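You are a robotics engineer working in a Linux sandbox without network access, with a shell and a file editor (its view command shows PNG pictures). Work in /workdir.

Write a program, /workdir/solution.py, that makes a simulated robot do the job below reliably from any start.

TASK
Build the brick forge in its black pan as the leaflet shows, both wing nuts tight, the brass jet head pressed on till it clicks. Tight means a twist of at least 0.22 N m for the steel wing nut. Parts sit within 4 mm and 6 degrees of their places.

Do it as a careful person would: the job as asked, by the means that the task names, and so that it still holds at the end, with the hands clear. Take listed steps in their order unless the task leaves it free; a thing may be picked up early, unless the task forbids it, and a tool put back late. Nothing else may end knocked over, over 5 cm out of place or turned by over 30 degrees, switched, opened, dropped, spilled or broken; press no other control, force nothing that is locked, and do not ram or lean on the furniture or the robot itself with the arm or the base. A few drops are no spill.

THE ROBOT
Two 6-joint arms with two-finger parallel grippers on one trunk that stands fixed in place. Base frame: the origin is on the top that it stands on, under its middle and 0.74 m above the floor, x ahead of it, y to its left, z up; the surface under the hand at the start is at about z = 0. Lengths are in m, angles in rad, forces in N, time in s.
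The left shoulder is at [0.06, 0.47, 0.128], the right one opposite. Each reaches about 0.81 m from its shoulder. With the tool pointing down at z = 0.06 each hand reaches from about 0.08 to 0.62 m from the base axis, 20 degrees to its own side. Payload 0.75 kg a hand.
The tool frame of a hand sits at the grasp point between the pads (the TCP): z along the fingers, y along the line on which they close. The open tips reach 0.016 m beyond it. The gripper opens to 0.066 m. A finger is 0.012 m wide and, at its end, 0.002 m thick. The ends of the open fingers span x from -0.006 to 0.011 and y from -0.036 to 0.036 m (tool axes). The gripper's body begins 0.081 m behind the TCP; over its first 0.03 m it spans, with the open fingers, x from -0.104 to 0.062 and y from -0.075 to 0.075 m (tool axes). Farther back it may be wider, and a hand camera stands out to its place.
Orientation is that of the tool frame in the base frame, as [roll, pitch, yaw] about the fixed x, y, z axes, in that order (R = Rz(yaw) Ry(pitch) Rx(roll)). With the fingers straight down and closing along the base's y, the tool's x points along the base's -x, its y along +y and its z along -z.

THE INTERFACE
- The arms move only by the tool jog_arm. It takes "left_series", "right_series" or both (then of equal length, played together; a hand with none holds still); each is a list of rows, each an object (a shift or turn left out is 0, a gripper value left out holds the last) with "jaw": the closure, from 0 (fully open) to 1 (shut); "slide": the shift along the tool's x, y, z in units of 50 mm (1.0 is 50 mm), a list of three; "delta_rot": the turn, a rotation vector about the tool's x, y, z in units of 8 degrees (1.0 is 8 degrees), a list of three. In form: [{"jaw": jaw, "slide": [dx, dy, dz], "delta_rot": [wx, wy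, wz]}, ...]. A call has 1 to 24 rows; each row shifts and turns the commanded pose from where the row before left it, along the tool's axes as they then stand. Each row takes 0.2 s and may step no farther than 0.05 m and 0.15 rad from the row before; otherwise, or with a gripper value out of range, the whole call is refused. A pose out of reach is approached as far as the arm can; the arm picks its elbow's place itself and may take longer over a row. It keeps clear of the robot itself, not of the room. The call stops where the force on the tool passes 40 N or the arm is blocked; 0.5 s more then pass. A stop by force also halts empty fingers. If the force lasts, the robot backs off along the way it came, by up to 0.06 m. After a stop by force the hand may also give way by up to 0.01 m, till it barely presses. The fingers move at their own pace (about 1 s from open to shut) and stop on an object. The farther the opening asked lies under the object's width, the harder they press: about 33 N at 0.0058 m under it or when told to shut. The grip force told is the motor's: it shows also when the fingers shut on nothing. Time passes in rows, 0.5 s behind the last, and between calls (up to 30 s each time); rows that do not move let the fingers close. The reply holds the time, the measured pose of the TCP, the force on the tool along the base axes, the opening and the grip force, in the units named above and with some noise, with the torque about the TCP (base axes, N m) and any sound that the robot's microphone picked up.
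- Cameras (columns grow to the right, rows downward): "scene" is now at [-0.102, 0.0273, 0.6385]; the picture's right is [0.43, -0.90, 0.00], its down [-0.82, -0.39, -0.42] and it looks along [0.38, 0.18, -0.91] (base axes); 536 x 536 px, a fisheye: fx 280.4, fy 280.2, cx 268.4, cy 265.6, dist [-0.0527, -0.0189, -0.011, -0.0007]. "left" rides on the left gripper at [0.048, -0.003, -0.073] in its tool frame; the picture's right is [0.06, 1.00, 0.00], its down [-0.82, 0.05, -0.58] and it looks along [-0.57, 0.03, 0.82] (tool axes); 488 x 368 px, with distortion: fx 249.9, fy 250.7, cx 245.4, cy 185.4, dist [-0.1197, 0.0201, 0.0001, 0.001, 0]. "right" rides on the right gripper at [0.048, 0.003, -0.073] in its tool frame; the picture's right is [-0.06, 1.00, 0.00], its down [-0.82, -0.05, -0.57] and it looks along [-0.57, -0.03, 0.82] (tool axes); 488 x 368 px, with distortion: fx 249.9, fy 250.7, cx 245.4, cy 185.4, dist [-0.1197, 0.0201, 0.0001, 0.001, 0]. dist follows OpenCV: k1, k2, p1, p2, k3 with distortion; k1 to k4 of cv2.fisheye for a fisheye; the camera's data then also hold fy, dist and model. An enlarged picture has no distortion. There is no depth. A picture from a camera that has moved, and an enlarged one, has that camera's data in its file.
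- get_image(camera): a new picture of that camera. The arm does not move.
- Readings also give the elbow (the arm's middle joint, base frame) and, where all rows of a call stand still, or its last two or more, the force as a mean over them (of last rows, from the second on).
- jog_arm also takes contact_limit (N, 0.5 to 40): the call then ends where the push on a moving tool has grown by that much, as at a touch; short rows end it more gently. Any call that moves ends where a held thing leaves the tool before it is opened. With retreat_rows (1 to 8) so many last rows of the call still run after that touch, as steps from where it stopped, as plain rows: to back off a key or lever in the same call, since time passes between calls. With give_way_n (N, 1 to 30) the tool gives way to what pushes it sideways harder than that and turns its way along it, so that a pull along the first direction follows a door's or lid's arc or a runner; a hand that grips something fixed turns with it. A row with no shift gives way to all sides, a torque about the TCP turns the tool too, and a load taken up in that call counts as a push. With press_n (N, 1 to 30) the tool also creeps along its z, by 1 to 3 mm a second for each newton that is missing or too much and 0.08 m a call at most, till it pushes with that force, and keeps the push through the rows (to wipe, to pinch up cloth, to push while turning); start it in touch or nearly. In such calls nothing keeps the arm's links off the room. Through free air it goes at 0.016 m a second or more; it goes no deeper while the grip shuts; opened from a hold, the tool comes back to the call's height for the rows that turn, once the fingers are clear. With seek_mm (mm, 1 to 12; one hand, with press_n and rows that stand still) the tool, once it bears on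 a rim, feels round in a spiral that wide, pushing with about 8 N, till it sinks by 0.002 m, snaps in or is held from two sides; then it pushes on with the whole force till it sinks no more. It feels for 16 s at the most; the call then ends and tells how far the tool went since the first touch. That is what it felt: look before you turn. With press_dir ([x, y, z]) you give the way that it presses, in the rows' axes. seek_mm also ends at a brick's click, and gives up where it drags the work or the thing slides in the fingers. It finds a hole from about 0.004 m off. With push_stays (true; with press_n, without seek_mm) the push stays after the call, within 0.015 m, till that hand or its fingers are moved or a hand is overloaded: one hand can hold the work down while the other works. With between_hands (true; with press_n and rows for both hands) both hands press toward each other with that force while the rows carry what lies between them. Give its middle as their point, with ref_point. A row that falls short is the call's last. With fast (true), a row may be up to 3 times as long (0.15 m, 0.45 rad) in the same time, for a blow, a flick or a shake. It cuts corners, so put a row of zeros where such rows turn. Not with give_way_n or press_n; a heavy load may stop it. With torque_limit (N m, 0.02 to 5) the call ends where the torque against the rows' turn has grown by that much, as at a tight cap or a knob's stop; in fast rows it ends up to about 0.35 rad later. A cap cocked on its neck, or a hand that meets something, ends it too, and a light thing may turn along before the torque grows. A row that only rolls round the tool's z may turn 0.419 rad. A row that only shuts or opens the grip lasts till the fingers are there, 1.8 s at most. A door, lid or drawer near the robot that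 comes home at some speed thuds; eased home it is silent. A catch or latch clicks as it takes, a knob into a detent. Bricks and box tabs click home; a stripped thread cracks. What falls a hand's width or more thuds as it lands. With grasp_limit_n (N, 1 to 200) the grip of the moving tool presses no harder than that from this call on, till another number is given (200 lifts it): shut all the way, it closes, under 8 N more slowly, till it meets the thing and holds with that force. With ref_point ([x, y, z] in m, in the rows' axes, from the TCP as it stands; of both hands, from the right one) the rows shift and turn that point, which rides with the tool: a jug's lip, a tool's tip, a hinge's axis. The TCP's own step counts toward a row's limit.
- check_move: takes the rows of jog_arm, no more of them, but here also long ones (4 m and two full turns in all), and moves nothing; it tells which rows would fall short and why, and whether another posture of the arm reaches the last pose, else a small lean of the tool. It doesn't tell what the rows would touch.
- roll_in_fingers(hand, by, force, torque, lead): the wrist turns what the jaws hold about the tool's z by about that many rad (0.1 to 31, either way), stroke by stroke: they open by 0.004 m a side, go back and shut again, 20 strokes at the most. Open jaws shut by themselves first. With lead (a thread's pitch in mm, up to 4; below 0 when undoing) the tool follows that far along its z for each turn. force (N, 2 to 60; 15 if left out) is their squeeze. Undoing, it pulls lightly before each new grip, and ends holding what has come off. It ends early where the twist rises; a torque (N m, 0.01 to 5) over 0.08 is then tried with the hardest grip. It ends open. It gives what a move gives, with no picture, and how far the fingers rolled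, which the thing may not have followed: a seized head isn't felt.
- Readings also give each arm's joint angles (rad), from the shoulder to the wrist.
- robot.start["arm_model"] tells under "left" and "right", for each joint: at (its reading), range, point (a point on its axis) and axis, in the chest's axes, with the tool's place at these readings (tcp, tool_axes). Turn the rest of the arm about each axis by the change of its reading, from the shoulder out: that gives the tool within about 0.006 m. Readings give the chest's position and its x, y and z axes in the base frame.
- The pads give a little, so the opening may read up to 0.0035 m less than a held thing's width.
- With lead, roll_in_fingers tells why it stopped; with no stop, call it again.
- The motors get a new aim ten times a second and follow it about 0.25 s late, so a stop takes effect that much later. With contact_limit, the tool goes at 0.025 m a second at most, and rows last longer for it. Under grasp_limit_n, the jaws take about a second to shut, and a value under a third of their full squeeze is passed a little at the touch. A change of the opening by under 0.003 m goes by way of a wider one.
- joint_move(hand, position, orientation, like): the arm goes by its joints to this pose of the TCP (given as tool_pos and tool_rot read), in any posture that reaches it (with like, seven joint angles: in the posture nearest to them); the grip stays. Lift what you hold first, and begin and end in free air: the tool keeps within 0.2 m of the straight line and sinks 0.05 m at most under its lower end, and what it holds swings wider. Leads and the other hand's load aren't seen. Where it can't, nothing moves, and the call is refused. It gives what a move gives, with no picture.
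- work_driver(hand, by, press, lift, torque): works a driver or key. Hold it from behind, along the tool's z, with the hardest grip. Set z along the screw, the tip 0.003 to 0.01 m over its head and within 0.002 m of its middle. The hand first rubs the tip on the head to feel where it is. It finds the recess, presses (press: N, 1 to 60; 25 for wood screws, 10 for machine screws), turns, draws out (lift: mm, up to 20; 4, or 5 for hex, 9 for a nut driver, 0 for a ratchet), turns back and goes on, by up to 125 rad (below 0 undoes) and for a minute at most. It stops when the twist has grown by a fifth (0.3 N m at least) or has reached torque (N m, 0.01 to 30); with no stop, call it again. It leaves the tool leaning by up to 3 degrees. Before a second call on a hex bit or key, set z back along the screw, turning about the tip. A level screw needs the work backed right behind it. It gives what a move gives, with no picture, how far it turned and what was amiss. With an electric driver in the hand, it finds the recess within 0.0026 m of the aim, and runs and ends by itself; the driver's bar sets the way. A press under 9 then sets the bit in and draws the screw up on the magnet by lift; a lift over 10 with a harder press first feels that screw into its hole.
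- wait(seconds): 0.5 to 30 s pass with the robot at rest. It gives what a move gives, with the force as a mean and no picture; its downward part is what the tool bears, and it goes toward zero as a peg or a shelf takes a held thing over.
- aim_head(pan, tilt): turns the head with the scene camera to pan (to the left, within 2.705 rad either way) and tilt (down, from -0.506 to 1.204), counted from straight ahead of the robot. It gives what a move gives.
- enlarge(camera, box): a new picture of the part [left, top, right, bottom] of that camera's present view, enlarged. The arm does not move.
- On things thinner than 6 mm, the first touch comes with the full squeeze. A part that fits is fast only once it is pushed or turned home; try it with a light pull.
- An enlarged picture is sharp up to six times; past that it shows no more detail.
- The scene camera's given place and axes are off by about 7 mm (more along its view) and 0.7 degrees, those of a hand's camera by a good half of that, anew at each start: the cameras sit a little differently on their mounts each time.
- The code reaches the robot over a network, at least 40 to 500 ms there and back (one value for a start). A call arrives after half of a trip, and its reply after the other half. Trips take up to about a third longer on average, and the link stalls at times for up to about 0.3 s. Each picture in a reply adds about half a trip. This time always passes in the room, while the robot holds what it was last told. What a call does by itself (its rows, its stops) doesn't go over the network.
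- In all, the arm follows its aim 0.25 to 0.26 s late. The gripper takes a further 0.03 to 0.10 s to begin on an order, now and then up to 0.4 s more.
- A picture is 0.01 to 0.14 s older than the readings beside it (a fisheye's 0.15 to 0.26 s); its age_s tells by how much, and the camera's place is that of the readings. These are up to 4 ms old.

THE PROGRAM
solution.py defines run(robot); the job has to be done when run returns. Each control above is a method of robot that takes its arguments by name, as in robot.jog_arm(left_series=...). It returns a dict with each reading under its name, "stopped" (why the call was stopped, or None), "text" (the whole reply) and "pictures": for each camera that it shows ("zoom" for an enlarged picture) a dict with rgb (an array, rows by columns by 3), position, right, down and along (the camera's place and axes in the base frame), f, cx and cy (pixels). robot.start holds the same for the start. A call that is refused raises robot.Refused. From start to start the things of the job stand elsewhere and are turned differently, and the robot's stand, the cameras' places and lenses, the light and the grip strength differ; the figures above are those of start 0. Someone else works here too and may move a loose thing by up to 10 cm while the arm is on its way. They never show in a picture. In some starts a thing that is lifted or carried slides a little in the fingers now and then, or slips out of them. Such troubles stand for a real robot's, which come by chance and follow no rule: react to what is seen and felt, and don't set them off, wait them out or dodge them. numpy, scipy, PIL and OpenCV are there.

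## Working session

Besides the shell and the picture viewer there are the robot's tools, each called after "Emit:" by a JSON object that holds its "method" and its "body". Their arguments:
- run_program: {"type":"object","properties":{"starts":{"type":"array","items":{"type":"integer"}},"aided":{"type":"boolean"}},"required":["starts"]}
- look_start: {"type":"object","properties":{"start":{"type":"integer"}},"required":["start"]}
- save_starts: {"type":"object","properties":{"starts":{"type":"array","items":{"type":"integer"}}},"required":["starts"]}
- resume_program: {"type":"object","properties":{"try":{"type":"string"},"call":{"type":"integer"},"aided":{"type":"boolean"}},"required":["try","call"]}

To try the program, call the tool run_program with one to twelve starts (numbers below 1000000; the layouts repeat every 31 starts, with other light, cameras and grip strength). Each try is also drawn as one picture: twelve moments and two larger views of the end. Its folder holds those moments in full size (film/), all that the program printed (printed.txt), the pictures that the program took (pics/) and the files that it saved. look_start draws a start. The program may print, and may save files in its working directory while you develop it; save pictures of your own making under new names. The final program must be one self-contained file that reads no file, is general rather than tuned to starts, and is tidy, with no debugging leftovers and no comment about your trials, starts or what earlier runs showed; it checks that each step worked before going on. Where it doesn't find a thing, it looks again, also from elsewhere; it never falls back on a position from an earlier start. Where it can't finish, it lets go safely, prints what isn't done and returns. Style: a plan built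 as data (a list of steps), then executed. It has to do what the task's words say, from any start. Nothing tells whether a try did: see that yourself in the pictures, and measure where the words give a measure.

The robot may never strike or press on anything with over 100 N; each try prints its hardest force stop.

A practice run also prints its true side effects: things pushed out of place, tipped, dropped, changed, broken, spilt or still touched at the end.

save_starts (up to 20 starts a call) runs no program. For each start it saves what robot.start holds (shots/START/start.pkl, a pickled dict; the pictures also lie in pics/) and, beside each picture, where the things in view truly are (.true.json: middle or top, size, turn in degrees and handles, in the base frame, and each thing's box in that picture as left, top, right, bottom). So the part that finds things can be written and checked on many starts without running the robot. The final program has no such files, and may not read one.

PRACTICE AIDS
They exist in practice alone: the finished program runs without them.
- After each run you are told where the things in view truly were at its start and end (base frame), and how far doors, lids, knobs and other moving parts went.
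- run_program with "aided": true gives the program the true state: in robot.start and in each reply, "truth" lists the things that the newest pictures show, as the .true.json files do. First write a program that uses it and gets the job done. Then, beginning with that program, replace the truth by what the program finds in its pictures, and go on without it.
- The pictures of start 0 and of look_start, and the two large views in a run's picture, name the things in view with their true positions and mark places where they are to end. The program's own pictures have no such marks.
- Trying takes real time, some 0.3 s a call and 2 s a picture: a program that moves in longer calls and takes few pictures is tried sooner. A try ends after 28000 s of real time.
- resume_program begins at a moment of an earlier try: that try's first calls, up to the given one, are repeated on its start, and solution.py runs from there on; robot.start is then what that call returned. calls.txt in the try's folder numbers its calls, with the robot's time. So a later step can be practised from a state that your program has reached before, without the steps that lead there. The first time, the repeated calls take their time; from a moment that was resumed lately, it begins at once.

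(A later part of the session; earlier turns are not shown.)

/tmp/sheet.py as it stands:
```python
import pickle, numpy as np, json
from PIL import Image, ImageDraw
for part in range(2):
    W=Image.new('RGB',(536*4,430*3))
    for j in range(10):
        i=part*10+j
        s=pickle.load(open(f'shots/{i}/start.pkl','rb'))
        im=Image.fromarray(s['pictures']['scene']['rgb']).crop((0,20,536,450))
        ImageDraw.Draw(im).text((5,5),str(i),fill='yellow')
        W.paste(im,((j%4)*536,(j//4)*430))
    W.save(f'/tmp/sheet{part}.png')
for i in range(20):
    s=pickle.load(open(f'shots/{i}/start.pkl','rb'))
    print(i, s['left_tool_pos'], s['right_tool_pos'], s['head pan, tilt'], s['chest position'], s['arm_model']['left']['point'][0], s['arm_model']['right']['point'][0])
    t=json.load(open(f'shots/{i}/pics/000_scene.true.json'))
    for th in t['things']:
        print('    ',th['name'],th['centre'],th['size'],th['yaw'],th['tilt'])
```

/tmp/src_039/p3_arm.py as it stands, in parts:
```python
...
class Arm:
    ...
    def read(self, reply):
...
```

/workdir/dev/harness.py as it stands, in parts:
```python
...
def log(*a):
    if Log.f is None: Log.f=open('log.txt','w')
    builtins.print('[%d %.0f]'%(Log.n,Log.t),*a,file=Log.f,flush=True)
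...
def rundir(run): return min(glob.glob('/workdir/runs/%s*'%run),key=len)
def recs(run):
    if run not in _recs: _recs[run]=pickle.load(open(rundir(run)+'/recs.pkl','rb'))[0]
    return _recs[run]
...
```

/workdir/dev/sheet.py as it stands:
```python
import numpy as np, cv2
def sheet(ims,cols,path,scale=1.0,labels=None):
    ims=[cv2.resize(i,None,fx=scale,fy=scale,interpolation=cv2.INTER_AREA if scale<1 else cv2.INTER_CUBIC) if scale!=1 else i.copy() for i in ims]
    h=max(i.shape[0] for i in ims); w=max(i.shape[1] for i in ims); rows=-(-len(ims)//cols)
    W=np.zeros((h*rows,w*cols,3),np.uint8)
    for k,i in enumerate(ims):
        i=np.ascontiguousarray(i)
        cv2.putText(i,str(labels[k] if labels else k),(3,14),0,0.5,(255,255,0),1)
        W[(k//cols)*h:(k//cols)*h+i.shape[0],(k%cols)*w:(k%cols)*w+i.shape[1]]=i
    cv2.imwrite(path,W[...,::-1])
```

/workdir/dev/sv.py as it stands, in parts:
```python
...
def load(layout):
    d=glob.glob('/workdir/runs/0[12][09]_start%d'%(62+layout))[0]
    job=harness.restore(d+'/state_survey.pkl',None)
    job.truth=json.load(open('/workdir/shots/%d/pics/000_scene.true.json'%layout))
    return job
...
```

```bash
cd /workdir/dev; cat > t41.py <<'E'
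from harness import *
import re
for run in sys.argv[1:]:
    L=open(rundir(run)+'/log.txt').read().split('\n')
    R=recs(run); n0=[int(l[1:].split()[0]) for l in L if 'STEP stand the door' in l]
    if not n0: continue
    st=pickle.load(open(rundir(run)+'/state_15.pkl','rb'))[0]; pan=st.world.at('pan')[:3,3]
    px=.387 if abs(pan[0]-.387)<.02 else .337; py=round(pan[1]/.05)*.05
    out=[]; last=None
    for n,name,k,r in R:
        if n<n0[0]: continue
        for t in r.get('truth') or []:
            if 'door' in t['name'] and abs(t['centre'][0]-px+.115)<.02 and abs(t['centre'][1]-py)<.02 and t['centre'][2]<.065:
                s='(%.0f %.0f %.0f t%s y%.0f)'%((t['centre'][0]-px)*1e3,(t['centre'][1]-py)*1e3,t['centre'][2]*1e3,t['tilt'],abs(t['yaw'] if 'yaw' in t else t.get('turn',0)))
                if s!=last: out.append('%d%s'%(n,s)); last=s
    side=[l.split()[4] for l in L if 'PICK door' in l][-1:]
    print(run,side,*out)
    for l in [l for l in L if l.startswith('[') and int(l[1:].split()[0])>n0[0] and 'contact' in l][-4:]: print('     ',l)
E
python - <<'E'
from harness import *
R=recs('039_start86')
print([r[3]['truth'] for r in R if r[3].get('truth')][-1][:2])
E
python t41.py $(cd ../runs; ls -d 039*)
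```

```text
[{'name': 'orange hearth tile', 'centre': [0.371, 0.0, 0.041], 'size': [0.052, 0.15, 0.025], 'yaw': -90.0, 'tilt': 0, 'foot_top_z': [0.028, 0.053]}, {'name': 'back wall brick', 'centre': [0.463, 0.001, 0.071], 'size': [0.126, 0.032, 0.085], 'yaw': -90.0, 'tilt': 0, 'foot_top_z': [0.028, 0.113]}]
039_start133 ['right'] 1410(-120 0 64 t16 y91) 1412(-118 1 60 t16 y91) 1413(-119 -1 61 t17 y90) 1414(-120 -1 61 t17 y90) 1415(-116 0 58 t12 y90) 1424(-111 1 56 t2 y90) 1425(-112 1 56 t0 y90)
      [1412 1363]   mv right 3 err [-1.2, -0.2, -1.7, -0.2, 0.1, -0.0] F [-0.3, -0.4, 0.2] contact
      [1413 1364]   mv right 4 err [-5.7, 0.4, -1.5, -0.2, 0.4, 0.6] F [3.7, 8.5, -2.4] contact
      [1423 1377]   mv right 4 err [0.4, 0.2, -0.6, -0.5, -0.1, -0.3] F [0.2, 1.2, 1.4] contact
      [1424 1379]   mv right 8 err [1.9, -2.2, -7.8, -0.9, 0.4, -0.4] F [-5.1, -8.6, 8.5] contact
039_start137 ['right'] 777(-119 0 59 t17 y90) 778(-119 -1 60 t17 y90) 779(-119 -1 59 t17 y90) 780(-116 0 58 t11 y90) 790(-112 1 56 t0 y90)
      [777 1166]   mv right 6 err [0.0, 0.3, -0.6, 0.0, 0.1, 0.1] F [3.1, 10.4, -2.5] contact
      [778 1167]   mv right 3 err [-5.5, 1.1, -0.4, -0.1, 0.3, 0.2] F [4.2, 10.4, -2.6] contact
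      [789 1181]   mv right 3 err [0.3, 0.5, -0.3, -0.1, -0.2, -0.1] F [3.1, 10.5, 0.2] contact
      [790 1184]   mv right 10 err [3.3, -2.3, -7.8, -0.6, 0.3, -0.5] F [-3.4, -6.4, 3.2] contact
039_start141 ['right'] 935(-118 1 58 t163 y90) 936(-119 -1 59 t163 y90) 938(-116 -1 58 t168 y90) 947(-113 -1 56 t180 y89) 948(-112 0 56 t179 y89)
      [935 1456]   mv right 6 err [0.1, -0.5, -1.0, -0.2, -0.0, -0.4] F [0.6, 3.3, 8.3] contact
      [936 1457]   mv right 3 err [-5.1, 1.3, -0.2, -0.1, 0.4, 0.1] F [4.9, 12.7, -2.5] contact
      [947 1471]   mv right 4 err [-0.6, -1.2, -1.4, -0.1, 0.0, -0.0] F [0.0, 1.7, 2.6] contact
      [948 1473]   mv right 6 err [3.9, -2.9, -9.3, -0.9, 0.4, -0.6] F [-3.1, -5.9, 9.7] contact
039_start143 ['right'] 700(-117 -2 63 t19 y87) 706(-118 1 59 t17 y90) 707(-118 1 59 t16 y90) 709(-119 1 61 t16 y90) 710(-119 1 61 t17 y90) 711(-119 1 62 t17 y90) 712(-119 1 63 t17 y90) 713(-117 1 59 t17 y90) 714(-118 1 58 t17 y91) 716(-117 1 58 t12 y90) 718(-116 1 58 t12 y90) 724(-112 1 56 t0 y90)
      [713 1049]   mv right 3 err [-1.7, -0.3, -2.8, -0.1, -0.0, -0.0] F [-2.4, -8.0, 4.6] contact
      [714 1050]   mv right 4 err [-6.2, -0.0, -1.4, -0.4, 0.4, 0.7] F [4.7, 9.0, -2.2] contact
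      [724 1064]   mv right 3 err [0.1, 0.0, -0.8, -0.3, -0.2, 0.0] F [0.4, -0.8, 1.4] contact
      [725 1066]   mv right 7 err [5.1, -3.5, -9.2, -1.0, -0.0, -0.3] F [-3.1, -1.8, 10.3] contact
039_start84 ['right'] 886(-116 -1 64 t17 y86) 887(-116 0 61 t17 y88) 888(-116 0 60 t17 y89) 889(-121 0 64 t17 y90) 891(-117 0 58 t13 y90) 898(-116 0 58 t12 y90) 899(-112 0 56 t0 y90)
      [886 1670]   mv right 4 err [-3.0, 2.4, -8.1, 0.1, 0.3, -0.2] F [-2.3, -9.5, 12.0] contact
      [889 1676]   mv right 6 err [-4.3, -1.9, -4.1, -0.8, 0.6, 0.1] F [1.1, -2.2, -3.0] contact
      [898 1691]   mv right 4 err [-0.6, -0.8, -3.9, -0.3, 0.1, -0.1] F [-0.2, 1.9, 8.2] contact
      [899 1694]   mv right 8 err [2.9, -2.6, -9.0, -0.7, 0.2, -0.3] F [-2.0, -2.8, 10.9] contact
039_start85 ['left'] 698(-118 0 59 t16 y90) 699(-119 1 59 t17 y90) 701(-117 1 58 t12 y90) 702(-116 1 58 t11 y90) 708(-113 1 56 t0 y89) 709(-111 0 56 t3 y89) 710(-113 0 56 t0 y89)
      [698 1190]   mv left 6 err [-1.1, 0.4, -0.7, -0.2, 0.2, 0.0] F [0.8, -0.8, -0.3] contact
      [699 1192]   mv left 4 err [-6.0, -0.5, -0.3, -0.2, 0.5, -0.2] F [3.4, -8.7, -2.3] contact
      [708 1206]   mv left 4 err [0.6, 1.4, -1.2, 0.1, 0.1, -0.1] F [1.7, -1.5, 3.1] contact
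      [709 1208]   mv left 6 err [3.1, 1.3, -8.2, 0.3, 0.6, 0.2] F [-3.6, 3.9, 15.1] contact
039_start86 ['left'] 1288(-117 -1 59 t18 y89) 1290(-118 -1 59 t18 y89) 1291(-117 -1 58 t17 y90) 1299(-116 -1 59 t15 y90) 1300(-117 -1 58 t17 y90)
      [1288 1701]   mv left 6 err [-1.7, -0.3, -2.2, 0.0, 0.1, -0.1] F [-3.2, 1.9, 11.2] contact
      [1289 1702]   mv left 4 err [-7.2, -0.9, -1.0, 0.5, 0.4, -0.5] F [1.9, -7.2, -2.0] contact
      [1298 1715]   mv left 4 err [-0.2, 1.8, -3.1, 0.2, -0.1, -0.0] F [-1.1, 0.1, 7.7] contact
      [1299 1718]   mv left 8 err [7.6, 2.5, -12.2, 0.6, 0.0, 0.5] F [-6.3, 7.6, 19.7] contact
039_start88 ['left']
      [913 1411]   mv right 5 err [0.1, -0.1, -2.5, 0.0, 0.3, -0.2] F [0.1, 2.7, 6.4] contact
039_start89 ['left'] 915(-119 1 59 t16 y90) 916(-119 2 60 t17 y91) 917(-119 2 59 t17 y91) 918(-117 1 58 t12 y90) 920(-116 1 58 t11 y90) 931(-113 1 56 t0 y90) 932(-112 1 56 t3 y90) 933(-113 1 56 t0 y90)
      [915 1631]   mv left 6 err [-0.8, 0.1, -1.3, -0.0, -0.0, -0.3] F [0.9, -1.2, 1.2] contact
      [916 1632]   mv left 4 err [-6.4, -0.8, -0.4, 0.5, 0.1, -0.3] F [5.9, -9.4, -3.9] contact
      [931 1654]   mv left 4 err [0.2, 0.3, -1.7, 0.3, 0.0, -0.2] F [0.5, -0.3, 2.4] contact
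      [932 1656]   mv left 6 err [2.2, 1.4, -8.8, 0.7, 0.6, 0.3] F [-2.7, 3.3, 16.1] contact
039_start91 ['left'] 714(-117 -1 59 t17 y90) 716(-117 -1 58 t17 y90) 717(-119 1 60 t17 y90) 718(-119 1 61 t17 y90) 719(-116 0 57 t10 y90) 721(-112 0 56 t0 y90) 728(-112 0 56 t1 y90) 729(-112 0 56 t0 y90)
      [714 1148]   mv left 5 err [-1.5, 0.4, -3.9, 0.3, 0.2, 0.0] F [-0.5, -1.1, 3.7] contact
      [717 1153]   mv left 4 err [-5.8, -0.5, -1.3, -0.1, 0.4, -0.2] F [4.9, -9.5, -2.9] contact
      [727 1168]   mv left 3 err [-0.5, 0.3, -3.8, 0.1, 0.2, 0.1] F [-1.1, 1.8, 5.5] contact
      [728 1170]   mv left 5 err [-4.7, 1.3, -8.7, 0.4, 0.8, 0.2] F [0.8, -1.1, 14.7] contact
039_start92 ['right'] 932(-118 1 59 t17 y90) 933(-119 0 59 t18 y90) 934(-119 1 59 t18 y90) 935(-117 0 58 t13 y90) 937(-116 0 58 t12 y90) 943(-112 0 56 t3 y90) 944(-114 0 56 t0 y90)
      [932 1453]   mv right 6 err [-0.6, -0.7, -1.1, -0.1, -0.0, 0.0] F [-0.4, 0.7, 3.4] contact
      [933 1454]   mv right 4 err [-5.5, 0.2, -0.4, -0.0, 0.5, 0.1] F [3.4, 8.6, -3.4] contact
      [942 1466]   mv right 4 err [-0.5, -0.7, -1.6, -0.2, -0.1, -0.0] F [-0.3, -1.0, 4.3] contact
      [943 1469]   mv right 8 err [0.8, -0.7, -8.7, -0.4, 0.5, -0.2] F [-3.1, -7.8, 10.9] contact
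```

```bash
cd /workdir; grep -n "STEP stand the door" -A400 runs/039_start88/log.txt | cut -d- -f2- | grep -v "look scene | pan\|look left | pan\|look right | pan" | cut -c1-200 | head -150
```

```text
703:[805 1250] STEP stand the door in its slot
[805 1250] PICK door right cost 1.1 lean -0 open 0.052 at [0.312, -0.572, 0.0] 132
[807 1253]   mv right 2 err [1.4, 0.8, 1.3, -0.1, 0.1, -0.2] F [-4.9, -6.1, -5.2] 
[808 1258]   mv right 17 err [0.7, 0.6, 1.7, 0.1, -0.3, 0.0] F [3.9, -1.8, 0.9] 
[809 1260]   mv right 3 err [0.2, 0.3, -0.6, 0.1, 0.3, 0.2] F [0.3, 0.0, 1.7] 
[811 1260] look right  TRUE d[10, 2, 2] tilt 0/1
[811 1260] look scene  TRUE d[10, 2, 2] tilt 0/1
[811 1260] look right | door 0.95/133   TRUE d[12, 0, -1] tilt 0/0
[811 1260] look scene | door 0.88/145   TRUE d[12, 0, -1] tilt 0/0
[813 1263]   mv right 3 err [-0.6, -0.8, 0.6, 0.0, -0.0, 0.0] F [-0.9, 0.1, 0.3] 
[814 1263] look right | door 0.97/135   TRUE d[12, 0, -1] tilt 0/0
[815 1265]   mv right 4 err [0.3, 0.5, -0.5, 0.1, 0.1, -0.2] F [0.1, 0.4, 2.1] 
[816 1265] look right | door 0.84/170   TRUE d[12, 0, -1] tilt 0/0
[819 1270]   mv right 4 err [1.5, -0.5, 3.2, -0.2, -0.5, -0.0] F [0.5, -1.0, -5.7] 
[821 1270] look right  TRUE d[10, 2, 2] tilt 0/1
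[821 1270] look scene  TRUE d[10, 2, 2] tilt 0/1
[821 1270] look right | door 0.75/169 [0.7, -0.5, 0.3, -0.8, -1.2, 1.6]  TRUE d[12, 1, -1] tilt 1/2
[821 1270] look scene | door 0.80/120   TRUE d[12, 1, -1] tilt 1/1
[822 1274]   mv right 2 err [0.0, -0.2, 0.2, -0.0, -0.0, -0.1] F [-0.1, 0.0, -3.5] 
[823 1275] STOPPED stopped in row 3 (right hand): the held thing left the tool; the commanded pose is now the measured one
[823 1275]   mv right 70 err [-40.0, 506.0, 132.7, -17.5, -7.7, 133.9] F [-0.4, 0.9, -0.5] 
[823 1275] PRINT stand the door in its slot: the right arm was stopped in row 3 (right hand): the held thing left the tool; the commanded pose is now the measured one
[827 1280]   mv right 6 err [1.6, -0.9, 2.1, -0.2, -0.6, 0.0] F [0.0, 0.1, -2.6] 
[829 1282]   mv right 4 err [0.9, -0.6, 1.5, -0.2, -0.6, -0.2] F [0.3, 0.3, -2.1] 
[830 1284]   mv right 4 err [-0.8, 0.4, 1.0, 0.1, 0.0, 0.3] F [0.5, 0.5, -2.9] 
[831 1285]   mv right 1 err [0.3, -0.2, -0.1, -0.0, -0.0, -0.1] F [0.5, -0.3, -1.9] 
[839 1285] TEXT right hand would fall short: row 13, 14, 15, 16, 17, 18 (row 13: the arm would meet the robot's body; short by 0.044 m and 0.105 rad; another posture of the arm reaches the last pose)
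[840 1285] TEXT right hand would fall short: row 13, 14 (row 13: the arm would meet the robot's body; short by 0.02 m and 0.052 rad; another posture of the arm reaches the last pose)
[844 1285] PICK door right cost 3.8 lean 0 open 0.066 at [0.353, -0.53, 0.015] -58
[846 1312]   mv right 8 err [1.8, 0.1, -0.0, 0.3, -0.2, -0.3] F [-4.0, 1.6, -2.0] 
[847 1313]   mv right 5 err [-2.4, 0.7, -1.5, -0.1, 0.4, 0.6] F [0.7, 0.3, 1.7] 
[849 1313] look right  TRUE d[10, 2, 2] tilt 0/1
[849 1313] look scene  TRUE d[10, 2, 2] tilt 0/1
[849 1313] look right | door 0.98/163 [-2.4, -0.3, 0.0, 0.9, -0.5, -1.8]  TRUE d[12, 2, -1] tilt 90/91
[849 1313] look scene | door 0.68/170 [1.1, 0.9, 0.5, -0.5, 0.2, 1.2]  TRUE d[12, 1, 0] tilt 90/90
[849 1313] look scene | door 0.67/186   TRUE d[13, -1, -1] tilt 90/90
[849 1313] look right | door 0.95/163 [-2.9, 0.5, -0.3, -0.0, -0.2, -0.3]  TRUE d[12, 1, 0] tilt 90/90
[850 1313] PRINT stand the door in its slot: the door lies otherwise than it seemed from afar
[854 1322]   mv right 6 err [0.7, -1.2, 1.0, -0.3, -0.1, -0.3] F [-4.1, 2.3, 0.3] 
[855 1324]   mv right 4 err [0.3, -0.2, 1.7, -0.1, -0.2, -0.0] F [0.6, -0.3, -2.9] 
[856 1326]   mv right 9 err [-0.0, 0.2, 0.8, -0.0, -0.3, 0.2] F [-0.5, -1.7, -2.6] 
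[857 1327]   mv right 1 err [0.3, -0.3, -0.3, -0.0, -0.2, 0.1] F [0.2, -0.5, -2.2] 
[860 1327] TEXT right hand would fall short: row 13, 14, 15, 16, 17, 18 (row 13: the arm would meet the robot's body; short by 0.044 m and 0.105 rad; another posture of the arm reaches the last pose)
[862 1327] TEXT right hand would fall short: row 13, 14, 15, 16, 17, 18 (row 13: the arm would meet the robot's body; short by 0.044 m and 0.105 rad; another posture of the arm reaches the last pose)
[863 1327] TEXT right hand would fall short: row 13, 14 (row 13: the arm would meet the robot's body; short by 0.02 m and 0.052 rad; another posture of the arm reaches the last pose)
[865 1327] PICK door right cost 3.7 lean 0 open 0.066 at [0.307, -0.558, 0.016] 121
[867 1337]   mv right 9 err [2.5, -0.1, 0.1, 0.2, -0.2, -0.3] F [-4.1, 1.3, -1.4] 
[868 1338]   mv right 5 err [-2.3, 0.3, -1.6, 0.1, 0.3, 0.4] F [0.7, -0.9, 0.9] 
[870 1338] look right  TRUE d[10, 2, 2] tilt 0/1
[870 1338] look scene  TRUE d[10, 2, 2] tilt 0/1
[870 1338] look right | door 0.91/160 [1.0, -1.2, -1.1, 0.1, 0.3, -1.0]  TRUE d[12, 2, 0] tilt 90/90
[870 1338] look scene | door 0.64/183   TRUE d[12, 1, 0] tilt 90/90
[870 1338] look scene | door 0.67/184 [0.8, 0.1, -1.0, 0.3, 0.6, -1.5]  TRUE d[12, 2, 1] tilt 90/90
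[870 1338] look right | door 0.90/160   TRUE d[12, 1, 0] tilt 90/90
[871 1338] PRINT stand the door in its slot: the door lies otherwise than it seemed from afar
[875 1347]   mv right 6 err [1.5, -1.1, 1.6, -0.6, -0.1, -0.2] F [-3.6, 2.3, 0.4] 
[876 1349]   mv right 4 err [0.1, 0.5, 1.5, -0.2, -0.3, 0.0] F [0.8, -0.5, -3.1] 
[877 1351]   mv right 9 err [-0.2, 0.2, 1.6, -0.1, -0.1, 0.2] F [0.2, -0.6, -3.4] 
[880 1351] TEXT right hand would fall short: row 13, 14, 15, 16, 17, 18 (row 13: the arm would meet the robot's body; short by 0.044 m and 0.105 rad; another posture of the arm reaches the last pose)
[881 1351] TEXT right hand would fall short: row 13, 14 (row 13: the arm would meet the robot's body; short by 0.022 m and 0.052 rad; another posture of the arm reaches the last pose)
[884 1351] TEXT right hand would fall short: row 13, 14, 15, 16, 17, 18 (row 13: the arm would meet the robot's body; short by 0.044 m and 0.105 rad; another posture of the arm reaches the last pose)
[886 1351] PICK door right cost 4.0 lean -0 open 0.066 at [0.353, -0.529, 0.017] -59
[889 1366]   mv right 14 err [0.2, -0.5, -0.8, -0.2, -0.1, 0.1] F [-4.2, 2.8, -0.6] 
[890 1368]   mv right 6 err [-0.1, 0.6, -1.8, 0.4, 0.1, 0.2] F [-0.1, 0.4, 2.0] 
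[892 1368] look right  TRUE d[10, 2, 2] tilt 0/1
[892 1368] look scene  TRUE d[10, 2, 2] tilt 0/1
[892 1368] look right | door 0.89/113 [-2.2, -0.2, -0.1, -0.9, 1.3, -0.2]  TRUE d[12, 3, 1] tilt 90/90
[892 1368] look scene | door 0.63/191 [0.5, 0.5, 1.1, 0.5, -0.2, 0.4]  TRUE d[11, 2, 1] tilt 90/90
[892 1368] look scene | door 0.70/186 [0.9, -1.3, 0.7, -0.5, 0.2, 0.5]  TRUE d[12, 0, -1] tilt 90/90
[892 1368] look right | door 0.89/114 [-2.4, 1.4, -1.1, -0.1, 0.3, -0.3]  TRUE d[12, 2, 1] tilt 90/90
[895 1373]   mv right 3 err [-0.8, -0.6, 0.0, -0.2, 0.2, -0.3] F [1.7, -0.8, 1.5] 
[896 1373] look right | door 0.85/169   TRUE d[12, 1, 1] tilt 90/90
[897 1375]   mv right 4 err [-0.4, 0.5, 0.3, -0.1, 0.2, -0.1] F [4.0, -3.0, -2.0] 
[898 1375] look right | door 0.74/157   TRUE d[12, 1, 1] tilt 90/90
[901 1380]   mv right 4 err [1.8, -0.8, 0.8, -0.4, -0.3, -0.2] F [0.1, 0.5, -6.0] 
[903 1380] look right  TRUE d[10, 3, 2] tilt 0/1
[903 1380] look scene  TRUE d[10, 3, 2] tilt 0/1
[903 1380] look right | door 0.73/149   TRUE d[11, 1, 0] tilt 90/90
[903 1380] look scene | door 0.71/170   TRUE d[11, 1, 0] tilt 90/90
[904 1384]   mv right 1 err [0.7, -0.2, 1.2, -0.0, -0.0, -0.0] F [-1.0, 0.2, -6.0] 
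[908 1405]   mv right 90 err [1.7, 1.2, -1.0, 0.1, -0.2, -0.3] F [-1.0, -7.4, -3.6] 
[909 1406]   mv right 2 err [-0.4, -1.1, -0.2, -0.0, 0.1, 0.1] F [0.0, 0.4, -0.8] 
[911 1406] look scene  TRUE d[10, 3, 2] tilt 0/1
[911 1406] look right | door 0.81/172   TRUE d[10, -1, 0] tilt 89/91
[911 1406] look scene | door 0.93/66   TRUE d[10, -1, 0] tilt 89/91
[912 1409]   mv right 2 err [-0.3, -0.4, -0.2, 0.0, 0.3, -0.2] F [-0.6, 0.6, 0.4] 
[913 1411]   mv right 5 err [0.1, -0.1, -2.5, 0.0, 0.3, -0.2] F [0.1, 2.7, 6.4] contact
[917 1416]   mv right 7 err [0.4, 1.6, -0.9, 0.1, 0.0, 0.1] F [-1.6, -9.0, 0.0] 
[919 1416] look scene  TRUE d[10, 3, 2] tilt 0/1
[919 1416] look right | door 0.97/131   TRUE d[11, -1, -1] tilt 90/90
[919 1416] look scene | door 0.83/65   TRUE d[11, -1, -1] tilt 90/90
[920 1416] TEXT left hand would fall short: row 12, 13, 14, 15, 16, 17, 18 (row 12: the arm would meet the other arm; short by 0.056 m and 0.122 rad; another posture of the arm reaches the last pose)
[921 1416] TEXT left hand would fall short: row 12, 13, 14, 15, 16, 17, 18 (row 12: the arm would meet the other arm; short by 0.056 m and 0.122 rad; another posture of the arm reaches the last pose)
[922 1416] TEXT left hand would fall short: row 12, 13, 14, 15, 16, 17, 18 (row 12: the arm would meet the other arm; short by 0.056 m and 0.122 rad; another posture of the arm reaches the last pose)
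[923 1416] TEXT left hand would fall short: row 12, 13, 14, 15, 16, 17, 18 (row 12: the arm would meet the other arm; short by 0.099 m and 0.209 rad; another posture of the arm reaches the last pose)
[924 1416] TEXT left hand would fall short: row 12, 13, 14, 15, 16, 17, 18 (row 12: the arm would meet the other arm; short by 0.094 m and 0.227 rad; no clear posture reaches the last pose from here; 
[925 1416] TEXT left hand would fall short: row 12, 13, 14, 15, 16, 17, 18 (row 12: the arm would meet the other arm; short by 0.099 m and 0.209 rad; another posture of the arm reaches the last pose)
[926 1416] TEXT left hand would fall short: row 11, 12, 13, 14, 15, 16, 17, 18 (row 11: the arm would meet the other arm; short by 0.017 m and 0.07 rad; another posture of the arm reaches the last pos
[927 1416] PICK door left cost 2.7 lean 42 open 0.052 at [0.198, -0.091, 0.034] 36
[928 1431]   mv right 2 err [0.1, -0.6, -0.9, -0.9, 0.1, -0.1] F [1.8, 9.9, -0.8] 
[931 1446]   mv right 70 err [0.7, 0.6, 1.3, -0.2, -0.2, -0.1] F [2.0, -0.3, 2.3] 
[932 1447]   mv right 1 err [-0.7, 0.0, -0.9, -0.0, 0.1, -0.1] F [0.1, -0.3, -2.7] 
[935 1456] TEXT left hand out of reach, approached as far as the arm can: row 3 (row 3: the arm would meet the robot's body; short by 0.018 m and 0.017 rad)
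[935 1456]   mv left 27 err [-12.3, -3.6, -3.5, 0.0, -1.4, 0.3] F [2.0, 10.9, -2.1] 
[935 1456] PRINT stand the door in its slot: the left arm was short of reach
[938 1459] TEXT left hand out of reach, approached as far as the arm can: row 1 (row 1: the arm would meet the robot's body; short by 0.007 m and 0.0 rad)
[938 1459]   mv left 5 err [-29.4, 0.2, 27.1, -3.1, -0.2, 0.1] F [2.3, 9.1, -1.2] 
[938 1459] PRINT stand the door in its slot: the left arm was short of reach
[941 1462] TEXT left hand out of reach, approached as far as the arm can: row 1 (row 1: the arm would meet the robot's body; short by 0.007 m and 0.0 rad)
[941 1462]   mv left 5 err [-29.4, 0.1, 27.1, -3.1, -0.2, 0.1] F [-0.4, -1.6, 1.6] 
[941 1462] PRINT stand the door in its slot: the left arm was short of reach
[944 1464] TEXT left hand out of reach, approached as far as the arm can: row 1 (row 1: the arm would meet the robot's body; short by 0.007 m and 0.0 rad)
[944 1464]   mv left 5 err [-29.4, 0.2, 27.2, -3.1, -0.2, 0.1] F [-0.3, -0.8, 0.5] 
[944 1464] PRINT stand the door in its slot: the left arm was short of reach
[947 1467] TEXT left hand out of reach, approached as far as the arm can: row 1 (row 1: the arm would meet the robot's body; short by 0.007 m and 0.0 rad)
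[947 1467]   mv left 6 err [-29.4, 0.2, 27.1, -3.1, -0.2, 0.1] F [0.2, -1.0, 1.4] 
[947 1467] PRINT stand the door in its slot: the left arm was short of reach
[947 1467] PRINT Stopped: could not stand the door in its slot.  Not done: stand the door in its slot
[950 1470] TEXT left hand out of reach, approached as far as the arm can: row 1 (row 1: the arm would meet the robot's body; short by 0.008 m and 0.0 rad)
[950 1470]   mv left 5 err [-29.5, 0.1, 27.0, -3.1, -0.2, 0.1] F [-0.3, 0.1, 0.2] 
[950 1470] PRINT The hands are not clear: the left arm was short of reach
```

```bash
cd /workdir; grep -n "PICK" -A400 runs/039_start138/log.txt | cut -d- -f2- | grep -v "look scene | pan\|look left | pan\|look right | pan" | cut -c1-200 | head -70; cat src/p3*.py
```

```text
20 open 0.050 at [0.343, -0.17, 0.0] -1
[40 130]   mv left 19 err [0.4, 0.2, 1.1, -0.1, -0.1, 0.1] F [-0.1, -0.4, -2.3] 
[42 137]   mv right 12 err [0.7, 0.7, 0.4, 0.3, -0.1, 0.3] F [-3.3, -2.7, -0.9] 
[43 138]   mv right 5 err [-2.3, -1.1, -2.6, -0.2, 0.5, -0.0] F [0.5, 0.8, 1.8] 
[45 138] look right | jet head 0.91/67   TRUE d[1, -1, 0] tilt 0/0
[45 138] look scene | jet head 0.92/72   TRUE d[1, -2, 0] tilt 0/0
[47 142]   mv right 3 err [-0.6, 0.6, -0.1, -0.3, -0.0, -0.1] F [0.3, -0.2, 2.5] 
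[48 142] look right | jet head 0.92/82 [0.2, 0.1, 0.2, 0.0, 0.1, -1.0]  TRUE d[1, -2, 0] tilt 0/0
[49 144]   mv right 4 err [-0.6, 1.1, -0.8, -0.1, 0.1, 0.1] F [0.1, 0.5, 1.5] 
[50 145]   mv right 1 err [0.6, 0.3, 1.3, 0.1, -0.1, 0.1] F [-3.6, -2.3, 0.9] 
[51 145] look right | jet head 0.89/119   TRUE d[1, -2, 0] tilt 0/0
[54 149]   mv right 1 err [0.2, -3.1, 0.1, -0.0, -0.1, -0.1] F [2.2, 4.2, -0.6] contact
[55 150]   mv right 1 err [0.7, -1.6, -0.0, 0.1, -0.2, -0.2] F [3.4, 2.7, 0.3] contact
[57 150] look right | jet head 0.79/121   TRUE d[1, -2, 0] tilt 0/1
[57 150] look scene | jet head 0.91/36   TRUE d[1, -2, 0] tilt 0/0
[58 153]   mv right 3 err [2.1, 1.3, 1.8, 0.0, -0.2, -0.3] F [0.2, 1.4, -4.4] 
[60 153] look right | jet head 0.87/132 [-0.0, 0.1, 0.4, 1.6, -0.0, 0.5]  TRUE d[1, -2, -1] tilt 0/2
[60 153] look scene | jet head 0.95/56 [-0.0, 0.1, -0.2, -1.8, 0.2, 1.1]  TRUE d[1, -1, -1] tilt 0/0
[61 156]   mv right 6 err [-0.0, 0.0, 1.4, -0.1, -0.0, -0.0] F [0.3, 0.7, -3.5] 
[63 163]   mv right 27 err [0.3, 0.8, 0.1, 0.3, 0.1, -0.1] F [-1.4, -3.7, -0.8] 
[64 164]   mv right 2 err [-0.6, -1.2, -1.8, -0.3, 0.1, 0.1] F [0.2, 1.0, 2.2] 
[66 164] look right 
[66 164] look scene 
[66 164] look right | jet head 0.26/107   TRUE d[-15, 23, 27] tilt 97/0
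[66 164] look scene  TRUE d[-15, 23, 27] tilt 97/0
[66 164] look scene  TRUE d[-15, 23, 27] tilt 97/0
[66 164] look right | jet head 0.26/107   TRUE d[-15, 23, 27] tilt 97/0
[68 164] look right 
[68 164] look scene 
[68 164] look right | jet head 0.17/117   TRUE d[-15, 23, 28] tilt 97/0
[68 164] look scene | jet head 0.00/17   TRUE d[-15, 23, 28] tilt 97/0
[68 164] look scene | jet head 0.00/17   TRUE d[-15, 23, 28] tilt 97/0
[68 164] look right | jet head 0.17/117   TRUE d[-15, 23, 28] tilt 97/0
[68 164] PRINT make room around the pan: the jet head does not sit in the hand as it did
[72 170] look right | jet head 0.66/133 [-1.0, 16.7, -9.1, 3.4, 1.7, 0.5]  TRUE d[-9, 16, 3] tilt 97/69
[72 170] look scene | jet head 0.27/17   TRUE d[-9, 16, 3] tilt 97/69
[73 181]   mv right 2 err [-0.3, -0.1, -0.5, -0.1, 0.1, -0.2] F [-0.4, -0.1, 1.3] contact
[77 186]   mv right 7 err [0.2, 1.3, 1.4, 0.2, -0.2, -0.1] F [-0.4, 0.4, -2.6] 
[79 190]   mv right 6 err [-0.2, -0.4, 0.4, 0.1, -0.1, 0.0] F [-0.1, 0.7, -3.0] 
[80 191]   mv right 3 err [0.0, 0.9, -0.2, -0.0, -0.0, -0.0] F [0.3, 0.7, -3.4] 
[81 196]   mv right 19 err [-1.6, 0.7, -0.2, -0.0, -0.2, -0.2] F [0.0, 0.1, -3.2] 
[88 196] Traceback (most recent call last):
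  File "/workdir/dev/harness.py", line 59, in run
    try: f(Wrap(robot))
         ~^^^^^^^^^^^^^
  File "/workdir/dev/harness.py", line 93, in go
    if not resume: return sol.run(robot)
                          ~~~~~~~^^^^^^^
  File "/workdir/dev/sol.py", line 2141, in run
    carry_out(job, step)
    ~~~~~~~~~^^^^^^^^^^^
  File "/workdir/dev/harness.py", line 74, in carry2
    try: carry(job,step)
         ~~~~~^^^^^^^^^^
  File "/workdir/dev/sol.py", line 2121, in carry_out
    task = job.arrived(step) if job.tried else None
           ~~~~~~~~~~~^^^^^^
  File "/workdir/dev/sol.py", line 1800, in arrived
    goal = world.at(step.base) @ step.place
           ~~~~~~~~^^^^^^^^^^^
  File "/workdir/dev/sol.py", line 721, in at
    return self.frame(name)[0]
           ~~~~~~~~~~^^^^^^
  File "/workdir/dev/sol.py", line 716, in frame
    side, local = self.holder.get(key), self.poses[key]
                                        ~~~~~~~~~~^^^^^
KeyError: None

# ---------------------------------------------------------------- arms

UPPER_ARM, FOREARM, HAND = np.array([0.06, 0, 0.3]), 0.3, 0.2
LIMITS = np.array([[-3.0, -1.7, 0.45, -1.8, 0.25, -2.98], [3.0, 1.15, 3.0, 1.8, 2.14, 2.98]])
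JOINT_AXES = np.array([Z, Y, Y, Z, Y, Z])
LINKS = np.array([0 * Z, UPPER_ARM, 0 * Z, FOREARM * Z, 0 * Z, HAND * Z])
OPEN = 0.066
STRENGTH = 10.8     # N m of weight that a shoulder can still raise; more it can only hold or let down


def forward(side, q):
    """Frames of the six joints and of the tool for joint angles q (one set or a stack)."""
    frames, T = [], pose(p=SHOULDERS[side])
    for axis, link, angle in zip(JOINT_AXES, LINKS, np.moveaxis(q, -1, 0)):
        frames.append(T @ turn(axis, angle))
        T = frames[-1] @ pose(p=link)
    return frames + [T]


def backward(side, T):
    """Joint angles for tool poses; out of reach, the elbow comes out straight and so beyond LIMITS."""
    wrist = T[..., :3, 3] - HAND * T[..., :3, 2] - SHOULDERS[side]
    waist = np.arctan2(wrist[..., 1], wrist[..., 0])
    d, upper = np.linalg.norm(wrist, axis=-1), np.linalg.norm(UPPER_ARM)
    slope = np.arccos(wrist[..., 2] / d)
    shoulder = slope - np.arccos(np.clip((upper ** 2 + d ** 2 - FOREARM ** 2) / (2 * upper * d), -1, 1))
    forearm = slope + np.arccos(np.clip((FOREARM ** 2 + d ** 2 - upper ** 2) / (2 * FOREARM * d), -1, 1))
    shoulder = shoulder - np.arctan2(UPPER_ARM[0], UPPER_ARM[2])
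    R = (inv(turn(Z, waist) @ turn(Y, forearm)) @ T)[..., :3, :3]
    return np.stack([waist, shoulder, forearm - shoulder, np.arctan2(R[..., 1, 2], R[..., 0, 2]),
                     np.arccos(np.clip(R[..., 2, 2], -1, 1)), np.arctan2(R[..., 2, 1], -R[..., 2, 0])], -1)


def screws(frames, about):
    """Shift of the point about, and turn, for a unit turn of each joint (one column each)."""
    axes = np.array([frame[:3, :3] @ axis for frame, axis in zip(frames, JOINT_AXES)])
    return np.vstack([np.cross(axes, about - np.array(frames)[:6, :3, 3]).T, axes.T])


def gravity(side, q, load):
    """Torque of the weight about each joint (N m)."""
    f = forward(side, q)
    p = [frame[..., :3, 3] for frame in f]
    masses = ((1, 0.8, 0.35 * p[1] + 0.65 * p[2]), (2, 0.75, (p[2] + p[4]) / 2), (4, 0.75, 0.55 * p[4] + 0.45 * p[6]), (5, load, p[6]))
    return np.stack([sum((np.cross(at - p[j], -9.81 * mass * Z) * (f[j][..., :3, :3] @ JOINT_AXES[j])).sum(-1)
                         for link, mass, at in masses if link >= j) for j in range(6)], -1)


def strain(side, q, load):
    """Cost of holding a load at the joint angles q: it rises steeply near the shoulder's strength."""
    spare = STRENGTH - gravity(side, q, load)[..., 1]
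    return 0.4 * np.maximum(0.8 - spare, 0) + 5 * np.maximum(0.2 - spare, 0)


class Arm:
    """Moves one arm by its joints, making up for their sag and for the dead band of their friction."""

    SAG = np.array([0, -0.16, -0.15, -0.65, -0.45, 0]) * DEG        # per N m
    BAND = np.array([0.14, 0.12, 0.12, 0.08, 0.2, 0.13]) * DEG
    BAND_PER_LOAD = np.array([0, 0.09, 0.065, 0, 0, 0]) * DEG       # per N m
    GRAIN = np.array([4, 4, 6, 12, 10, 18]) * 1e-4                  # smaller errors are lost in the readings
    TRUST = np.array([8, 8, 8, 0.7, 0.7, 0.7])                      # in the tool's readings against the joints'
    SENSE = dict(left=np.array([-1, 1, 1, -1, 1, -1]), right=np.ones(6))

    def __init__(self, robot, side):
        self.robot, self.side, self.load, self.clicked = robot, side, 0.0, False
        self.read(robot.start)
        self.command, self.way, self.bias, self.synced = self.q.copy(), np.zeros(6), np.zeros(6), False

    def read(self, reply):
        def get(name):
            return np.array(reply[f'{self.side}_{name}'])

        q = get('joint angles')[[0, 1, 3, 4, 5, 6]] * self.SENSE[self.side]
        frames, told = forward(self.side, q), Rotation.from_euler('xyz', get('tool_rot')).as_matrix()
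        miss = np.r_[get('tool_pos') - frames[-1][:3, 3], rotvec(told @ frames[-1][:3, :3].T)]
        J = screws(frames, get('tool_pos')) * self.TRUST[:, None]
        self.q = q + np.linalg.solve(J.T @ J + np.eye(6), J.T @ (self.TRUST * miss))
        self.opening, self.force, self.torque = float(get('opening')), get('contact_force'), get('torque')
        self.reply, self.clicked = reply, self.clicked or any(word in str(reply.get('heard')) for word in ('snap', 'click'))

    def rest(self, seconds=0.5):
        self.read(self.robot.wait(seconds=seconds))

    def lag(self, q, way):
        """How far the command has to lie beyond q for joints that move the given way."""
        torque = gravity(self.side, q, self.load)
        return self.SAG * torque + way * (self.BAND + self.BAND_PER_LOAD * np.abs(torque))

    def rows(self, commands):
        Ts = forward(self.side, commands)[-1]
        return [dict(slide=(step[:3] / 0.05).tolist(), delta_rot=(step[3:] / (8 * DEG)).tolist())
                for step in map(untwist, inv(Ts[:-1]) @ Ts[1:])]

    def rows_to(self, commands):
        """The rows, 0.2 s each, that take the command through these joint angles."""
        rows = []
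        for command in commands:
            ends = forward(self.side, np.array([self.command, command]))[-1]
            step = untwist(inv(ends[0]) @ ends[1])
            pieces = int(max(np.linalg.norm(step[:3]) / 0.044, np.linalg.norm(step[3:]) / 0.135)) + 1
            rows += self.rows(np.linspace(self.command, command, pieces + 1))
            self.command = command
        return rows

    def rows_to_hold(self):
        """Rows that take the command back to the middle of the dead band, so that shaking does not move the joints on."""
        surplus, self.way = self.lag(self.q, self.way) - self.lag(self.q, 0), np.zeros(6)
        return self.rows_to([self.command - surplus]) if surplus.any() else []

    def jog(self, rows, **options):
        """Plays rows; returns why they stopped early, or None.  After a stop, the robot's command can only be guessed."""
        for first in range(0, len(rows), 24):
            try:
                self.read(self.robot.jog_arm(**{f'{self.side}_series': rows[first:first + 24]}, **options))
                stopped = self.reply['stopped'] or ('short of reach' if 'out of reach' in self.reply['text'] else None)
            except self.robot.Refused as refusal:
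                stopped = f'refused ({refusal})'
            if stopped:
                self.command, self.way, self.bias, self.synced = self.q + self.lag(self.q, 0), np.zeros(6), np.zeros(6), False
                return stopped
        return None

    def barred(self, via, qs):
        """Whether the robot's guard of its own body would keep the arm from going by way of via through the joint angles qs."""
        via = np.r_[via[:5], qs[0, 5]]
        qs = np.vstack([np.linspace(self.q, via, 7)[1:], np.linspace(via, qs[0], 8)[1:-1], qs])
        rows = self.rows(np.vstack([self.command, qs + self.lag(qs, 0)]))
        return 'meet the robot' in self.robot.check_move(**{f'{self.side}_series': rows})['text']

    def sync(self):
        """Makes the guessed command the robot's own.  The hand has to be in free air."""
        if not self.synced:
            self.command, self.bias, self.synced = self.q + self.lag(self.q, self.way), np.zeros(6), True
            T = forward(self.side, self.command)[-1]
            self.read(self.robot.joint_move(hand=self.side, position=T[:3, 3].tolist(),
                                            orientation=Rotation.from_matrix(T[:3, :3]).as_euler('xyz').tolist(),
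                                            like=list(self.reply[f'{self.side}_joint angles'])))

    def roll(self, angle, step=0.4, **options):
        """Turns the last joint alone; above zero it tightens."""
        rows, count = self.rows_to_hold(), int(abs(angle) / step) + 1
        self.command = self.command + np.r_[np.zeros(5), angle]
        return self.jog(rows + [dict(delta_rot=[0, 0, float(angle / count / (8 * DEG))])] * count, **options)

    def follow(self, qs, free=True, **options):
        """Leads the joints through qs.  In free air, what they then fall short by corrects the next move."""
        start, aim, aims, ways = self.q, self.q, [], []
        for q in qs:
            moves = np.abs(q - aim) > self.GRAIN
            self.way, aim = np.where(moves, np.sign(q - aim), self.way), np.where(moves, q, aim)
            aims.append(aim)
            ways.append(self.way)
        lags = self.lag(np.array(aims), np.array(ways))
        biases = self.bias * np.exp(-np.abs(aims - start)[:, :5].max(1, keepdims=True) / 0.5)
        stopped = self.jog(self.rows_to(aims + lags + biases), **options)
        if free and not stopped:
            self.bias = (biases[-1] + (0.8 if np.abs(aim - start).max() > 0.15 else 0.55) * (aim - self.q)).clip(-2 * DEG, 2 * DEG)
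            self.bias[1] = max(self.bias[1], -0.5 * DEG if self.overloaded() else -1.2 * DEG)
            ends = forward(self.side, np.array([aim, self.q]))[-1][:, :3, 3]
            self.synced &= np.linalg.norm(ends[0] - ends[1]) < 0.011     # the robot's guard cuts rows short without a word
        return stopped

    def overloaded(self):
        return gravity(self.side, self.q, self.load)[1] > STRENGTH

    def unload(self):
        """Stops bearing or pressing on what the hand holds, so that the hand stays where it is when it opens."""
        self.load, self.way = 0.0, np.zeros(6)
        self.jog(self.rows_to([self.q + self.lag(self.q, 0) + self.bias]))

    def grip(self, opening, **options):
        self.jog(self.rows_to_hold() + [dict(jaw=float(np.clip(1 - opening / OPEN, 0, 1)))], **options)
```

```bash
cd /workdir/dev; export OMP_NUM_THREADS=1 OPENBLAS_NUM_THREADS=1; python - <<'E'
from harness import *
for n,name,k,r in recs('039_start138'):
    if 52<=n<=78: print(n,name,round(r.get('time_s',0),1),r.get('right_opening'),r.get('right_gripper_force'),r.get('right_tool_pos'),r.get('heard'),[(t['centre'],t['tilt']) for t in r.get('truth') or [] if 'jet' in t['name']])
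E
cat vs.py; python vs.py 039_start138 60 66
```

```text
52 jog_arm 146.6 0.0287 28.3 [0.3403, -0.1695, 0.0212] None [([0.341, -0.169, 0.027], 0)]
53 wait 147.8 0.0287 27.7 [0.3402, -0.1695, 0.0211] None [([0.34, -0.169, 0.027], 0)]
54 jog_arm 148.9 0.0287 27.8 [0.34, -0.1724, 0.021] None [([0.34, -0.172, 0.027], 0)]
55 jog_arm 149.8 0.0287 28.1 [0.3396, -0.1799, 0.0211] None [([0.34, -0.179, 0.027], 0)]
56 enlarge 0 None None None None [([0.34, -0.179, 0.027], 0)]
57 enlarge 0 None None None None [([0.34, -0.179, 0.027], 0)]
58 jog_arm 152.6 0.0287 28.0 [0.3376, -0.1813, 0.0344] None [([0.338, -0.181, 0.04], 0)]
59 enlarge 0 None None None None [([0.338, -0.181, 0.04], 0)]
60 enlarge 0 None None None None [([0.338, -0.181, 0.041], 0)]
61 jog_arm 156.5 0.0284 27.5 [0.3382, -0.1813, 0.1419] None [([0.334, -0.21, 0.122], 97)]
62 jog_arm 162.0 0.0287 28.4 [0.1368, -0.047, 0.0778] None [([0.152, -0.071, 0.058], 96)]
63 jog_arm 163.3 0.0287 28.0 [0.1078, -0.0315, 0.0767] None [([0.125, -0.054, 0.057], 96)]
64 jog_arm 164.4 0.0287 28.4 [0.1085, -0.0297, 0.0423] None [([0.126, -0.052, 0.022], 97)]
65 enlarge 0 None None None None [([0.126, -0.052, 0.022], 97)]
66 enlarge 0 None None None None [([0.126, -0.052, 0.022], 97)]
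67 enlarge 0 None None None None [([0.126, -0.052, 0.021], 97)]
68 enlarge 0 None None None None [([0.126, -0.052, 0.021], 97)]
69 wait 169.0 0.0287 27.7 [0.1087, -0.0302, 0.041] None [([0.126, -0.052, 0.021], 97)]
70 wait 170.2 0.0287 27.8 [0.1087, -0.0304, 0.0407] None [([0.126, -0.053, 0.021], 97)]
71 enlarge 0 None None None None [([0.126, -0.053, 0.021], 97)]
72 enlarge 0 None None None None [([0.126, -0.053, 0.021], 97)]
73 jog_arm 180.7 0.0287 28.0 [0.109, -0.0303, 0.0379] None [([0.126, -0.052, 0.018], 97)]
74 jog_arm 181.6 0.0287 27.5 [0.1086, -0.0302, 0.0379] None [([0.126, -0.052, 0.018], 97)]
75 jog_arm 183.1 0.0385 0.0 [0.1089, -0.0303, 0.0379] None [([0.121, -0.053, 0.015], 90)]
76 wait 184.2 0.0385 0.1 [0.109, -0.0302, 0.0381] None [([0.121, -0.053, 0.015], 90)]
77 jog_arm 186.4 0.0385 0.1 [0.1207, -0.044, 0.0837] None [([0.12, -0.054, 0.015], 90)]
78 jog_arm 187.7 0.0463 0.0 [0.1209, -0.044, 0.0842] None [([0.12, -0.054, 0.015], 90)]
import sys,glob,cv2
sys.path.insert(0,'/workdir/dev')
from sheet import sheet
run=sys.argv[1]; sel=sys.argv[2:]
d=min(glob.glob('/workdir/runs/%s*'%run),key=len)
fs=sorted(glob.glob(d+'/v*.jpg'))
if sel and ':' in sel[0]:
    a,b=sel[0].split(':'); fs=[f for f in fs if int(a or 0)<=int(f[-8:-4])<=int(b or 9999)]
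elif sel: fs=[d+'/v%04d.jpg'%int(s) for s in sel]
cols=min(len(fs),2 if len(fs)<=4 else 3 if len(fs)<=9 else 4)
sheet([cv2.imread(f)[...,::-1] for f in fs],cols,'/tmp/a.png',min(1,1700/cols/1072),[f[-8:-4] for f in fs])
```

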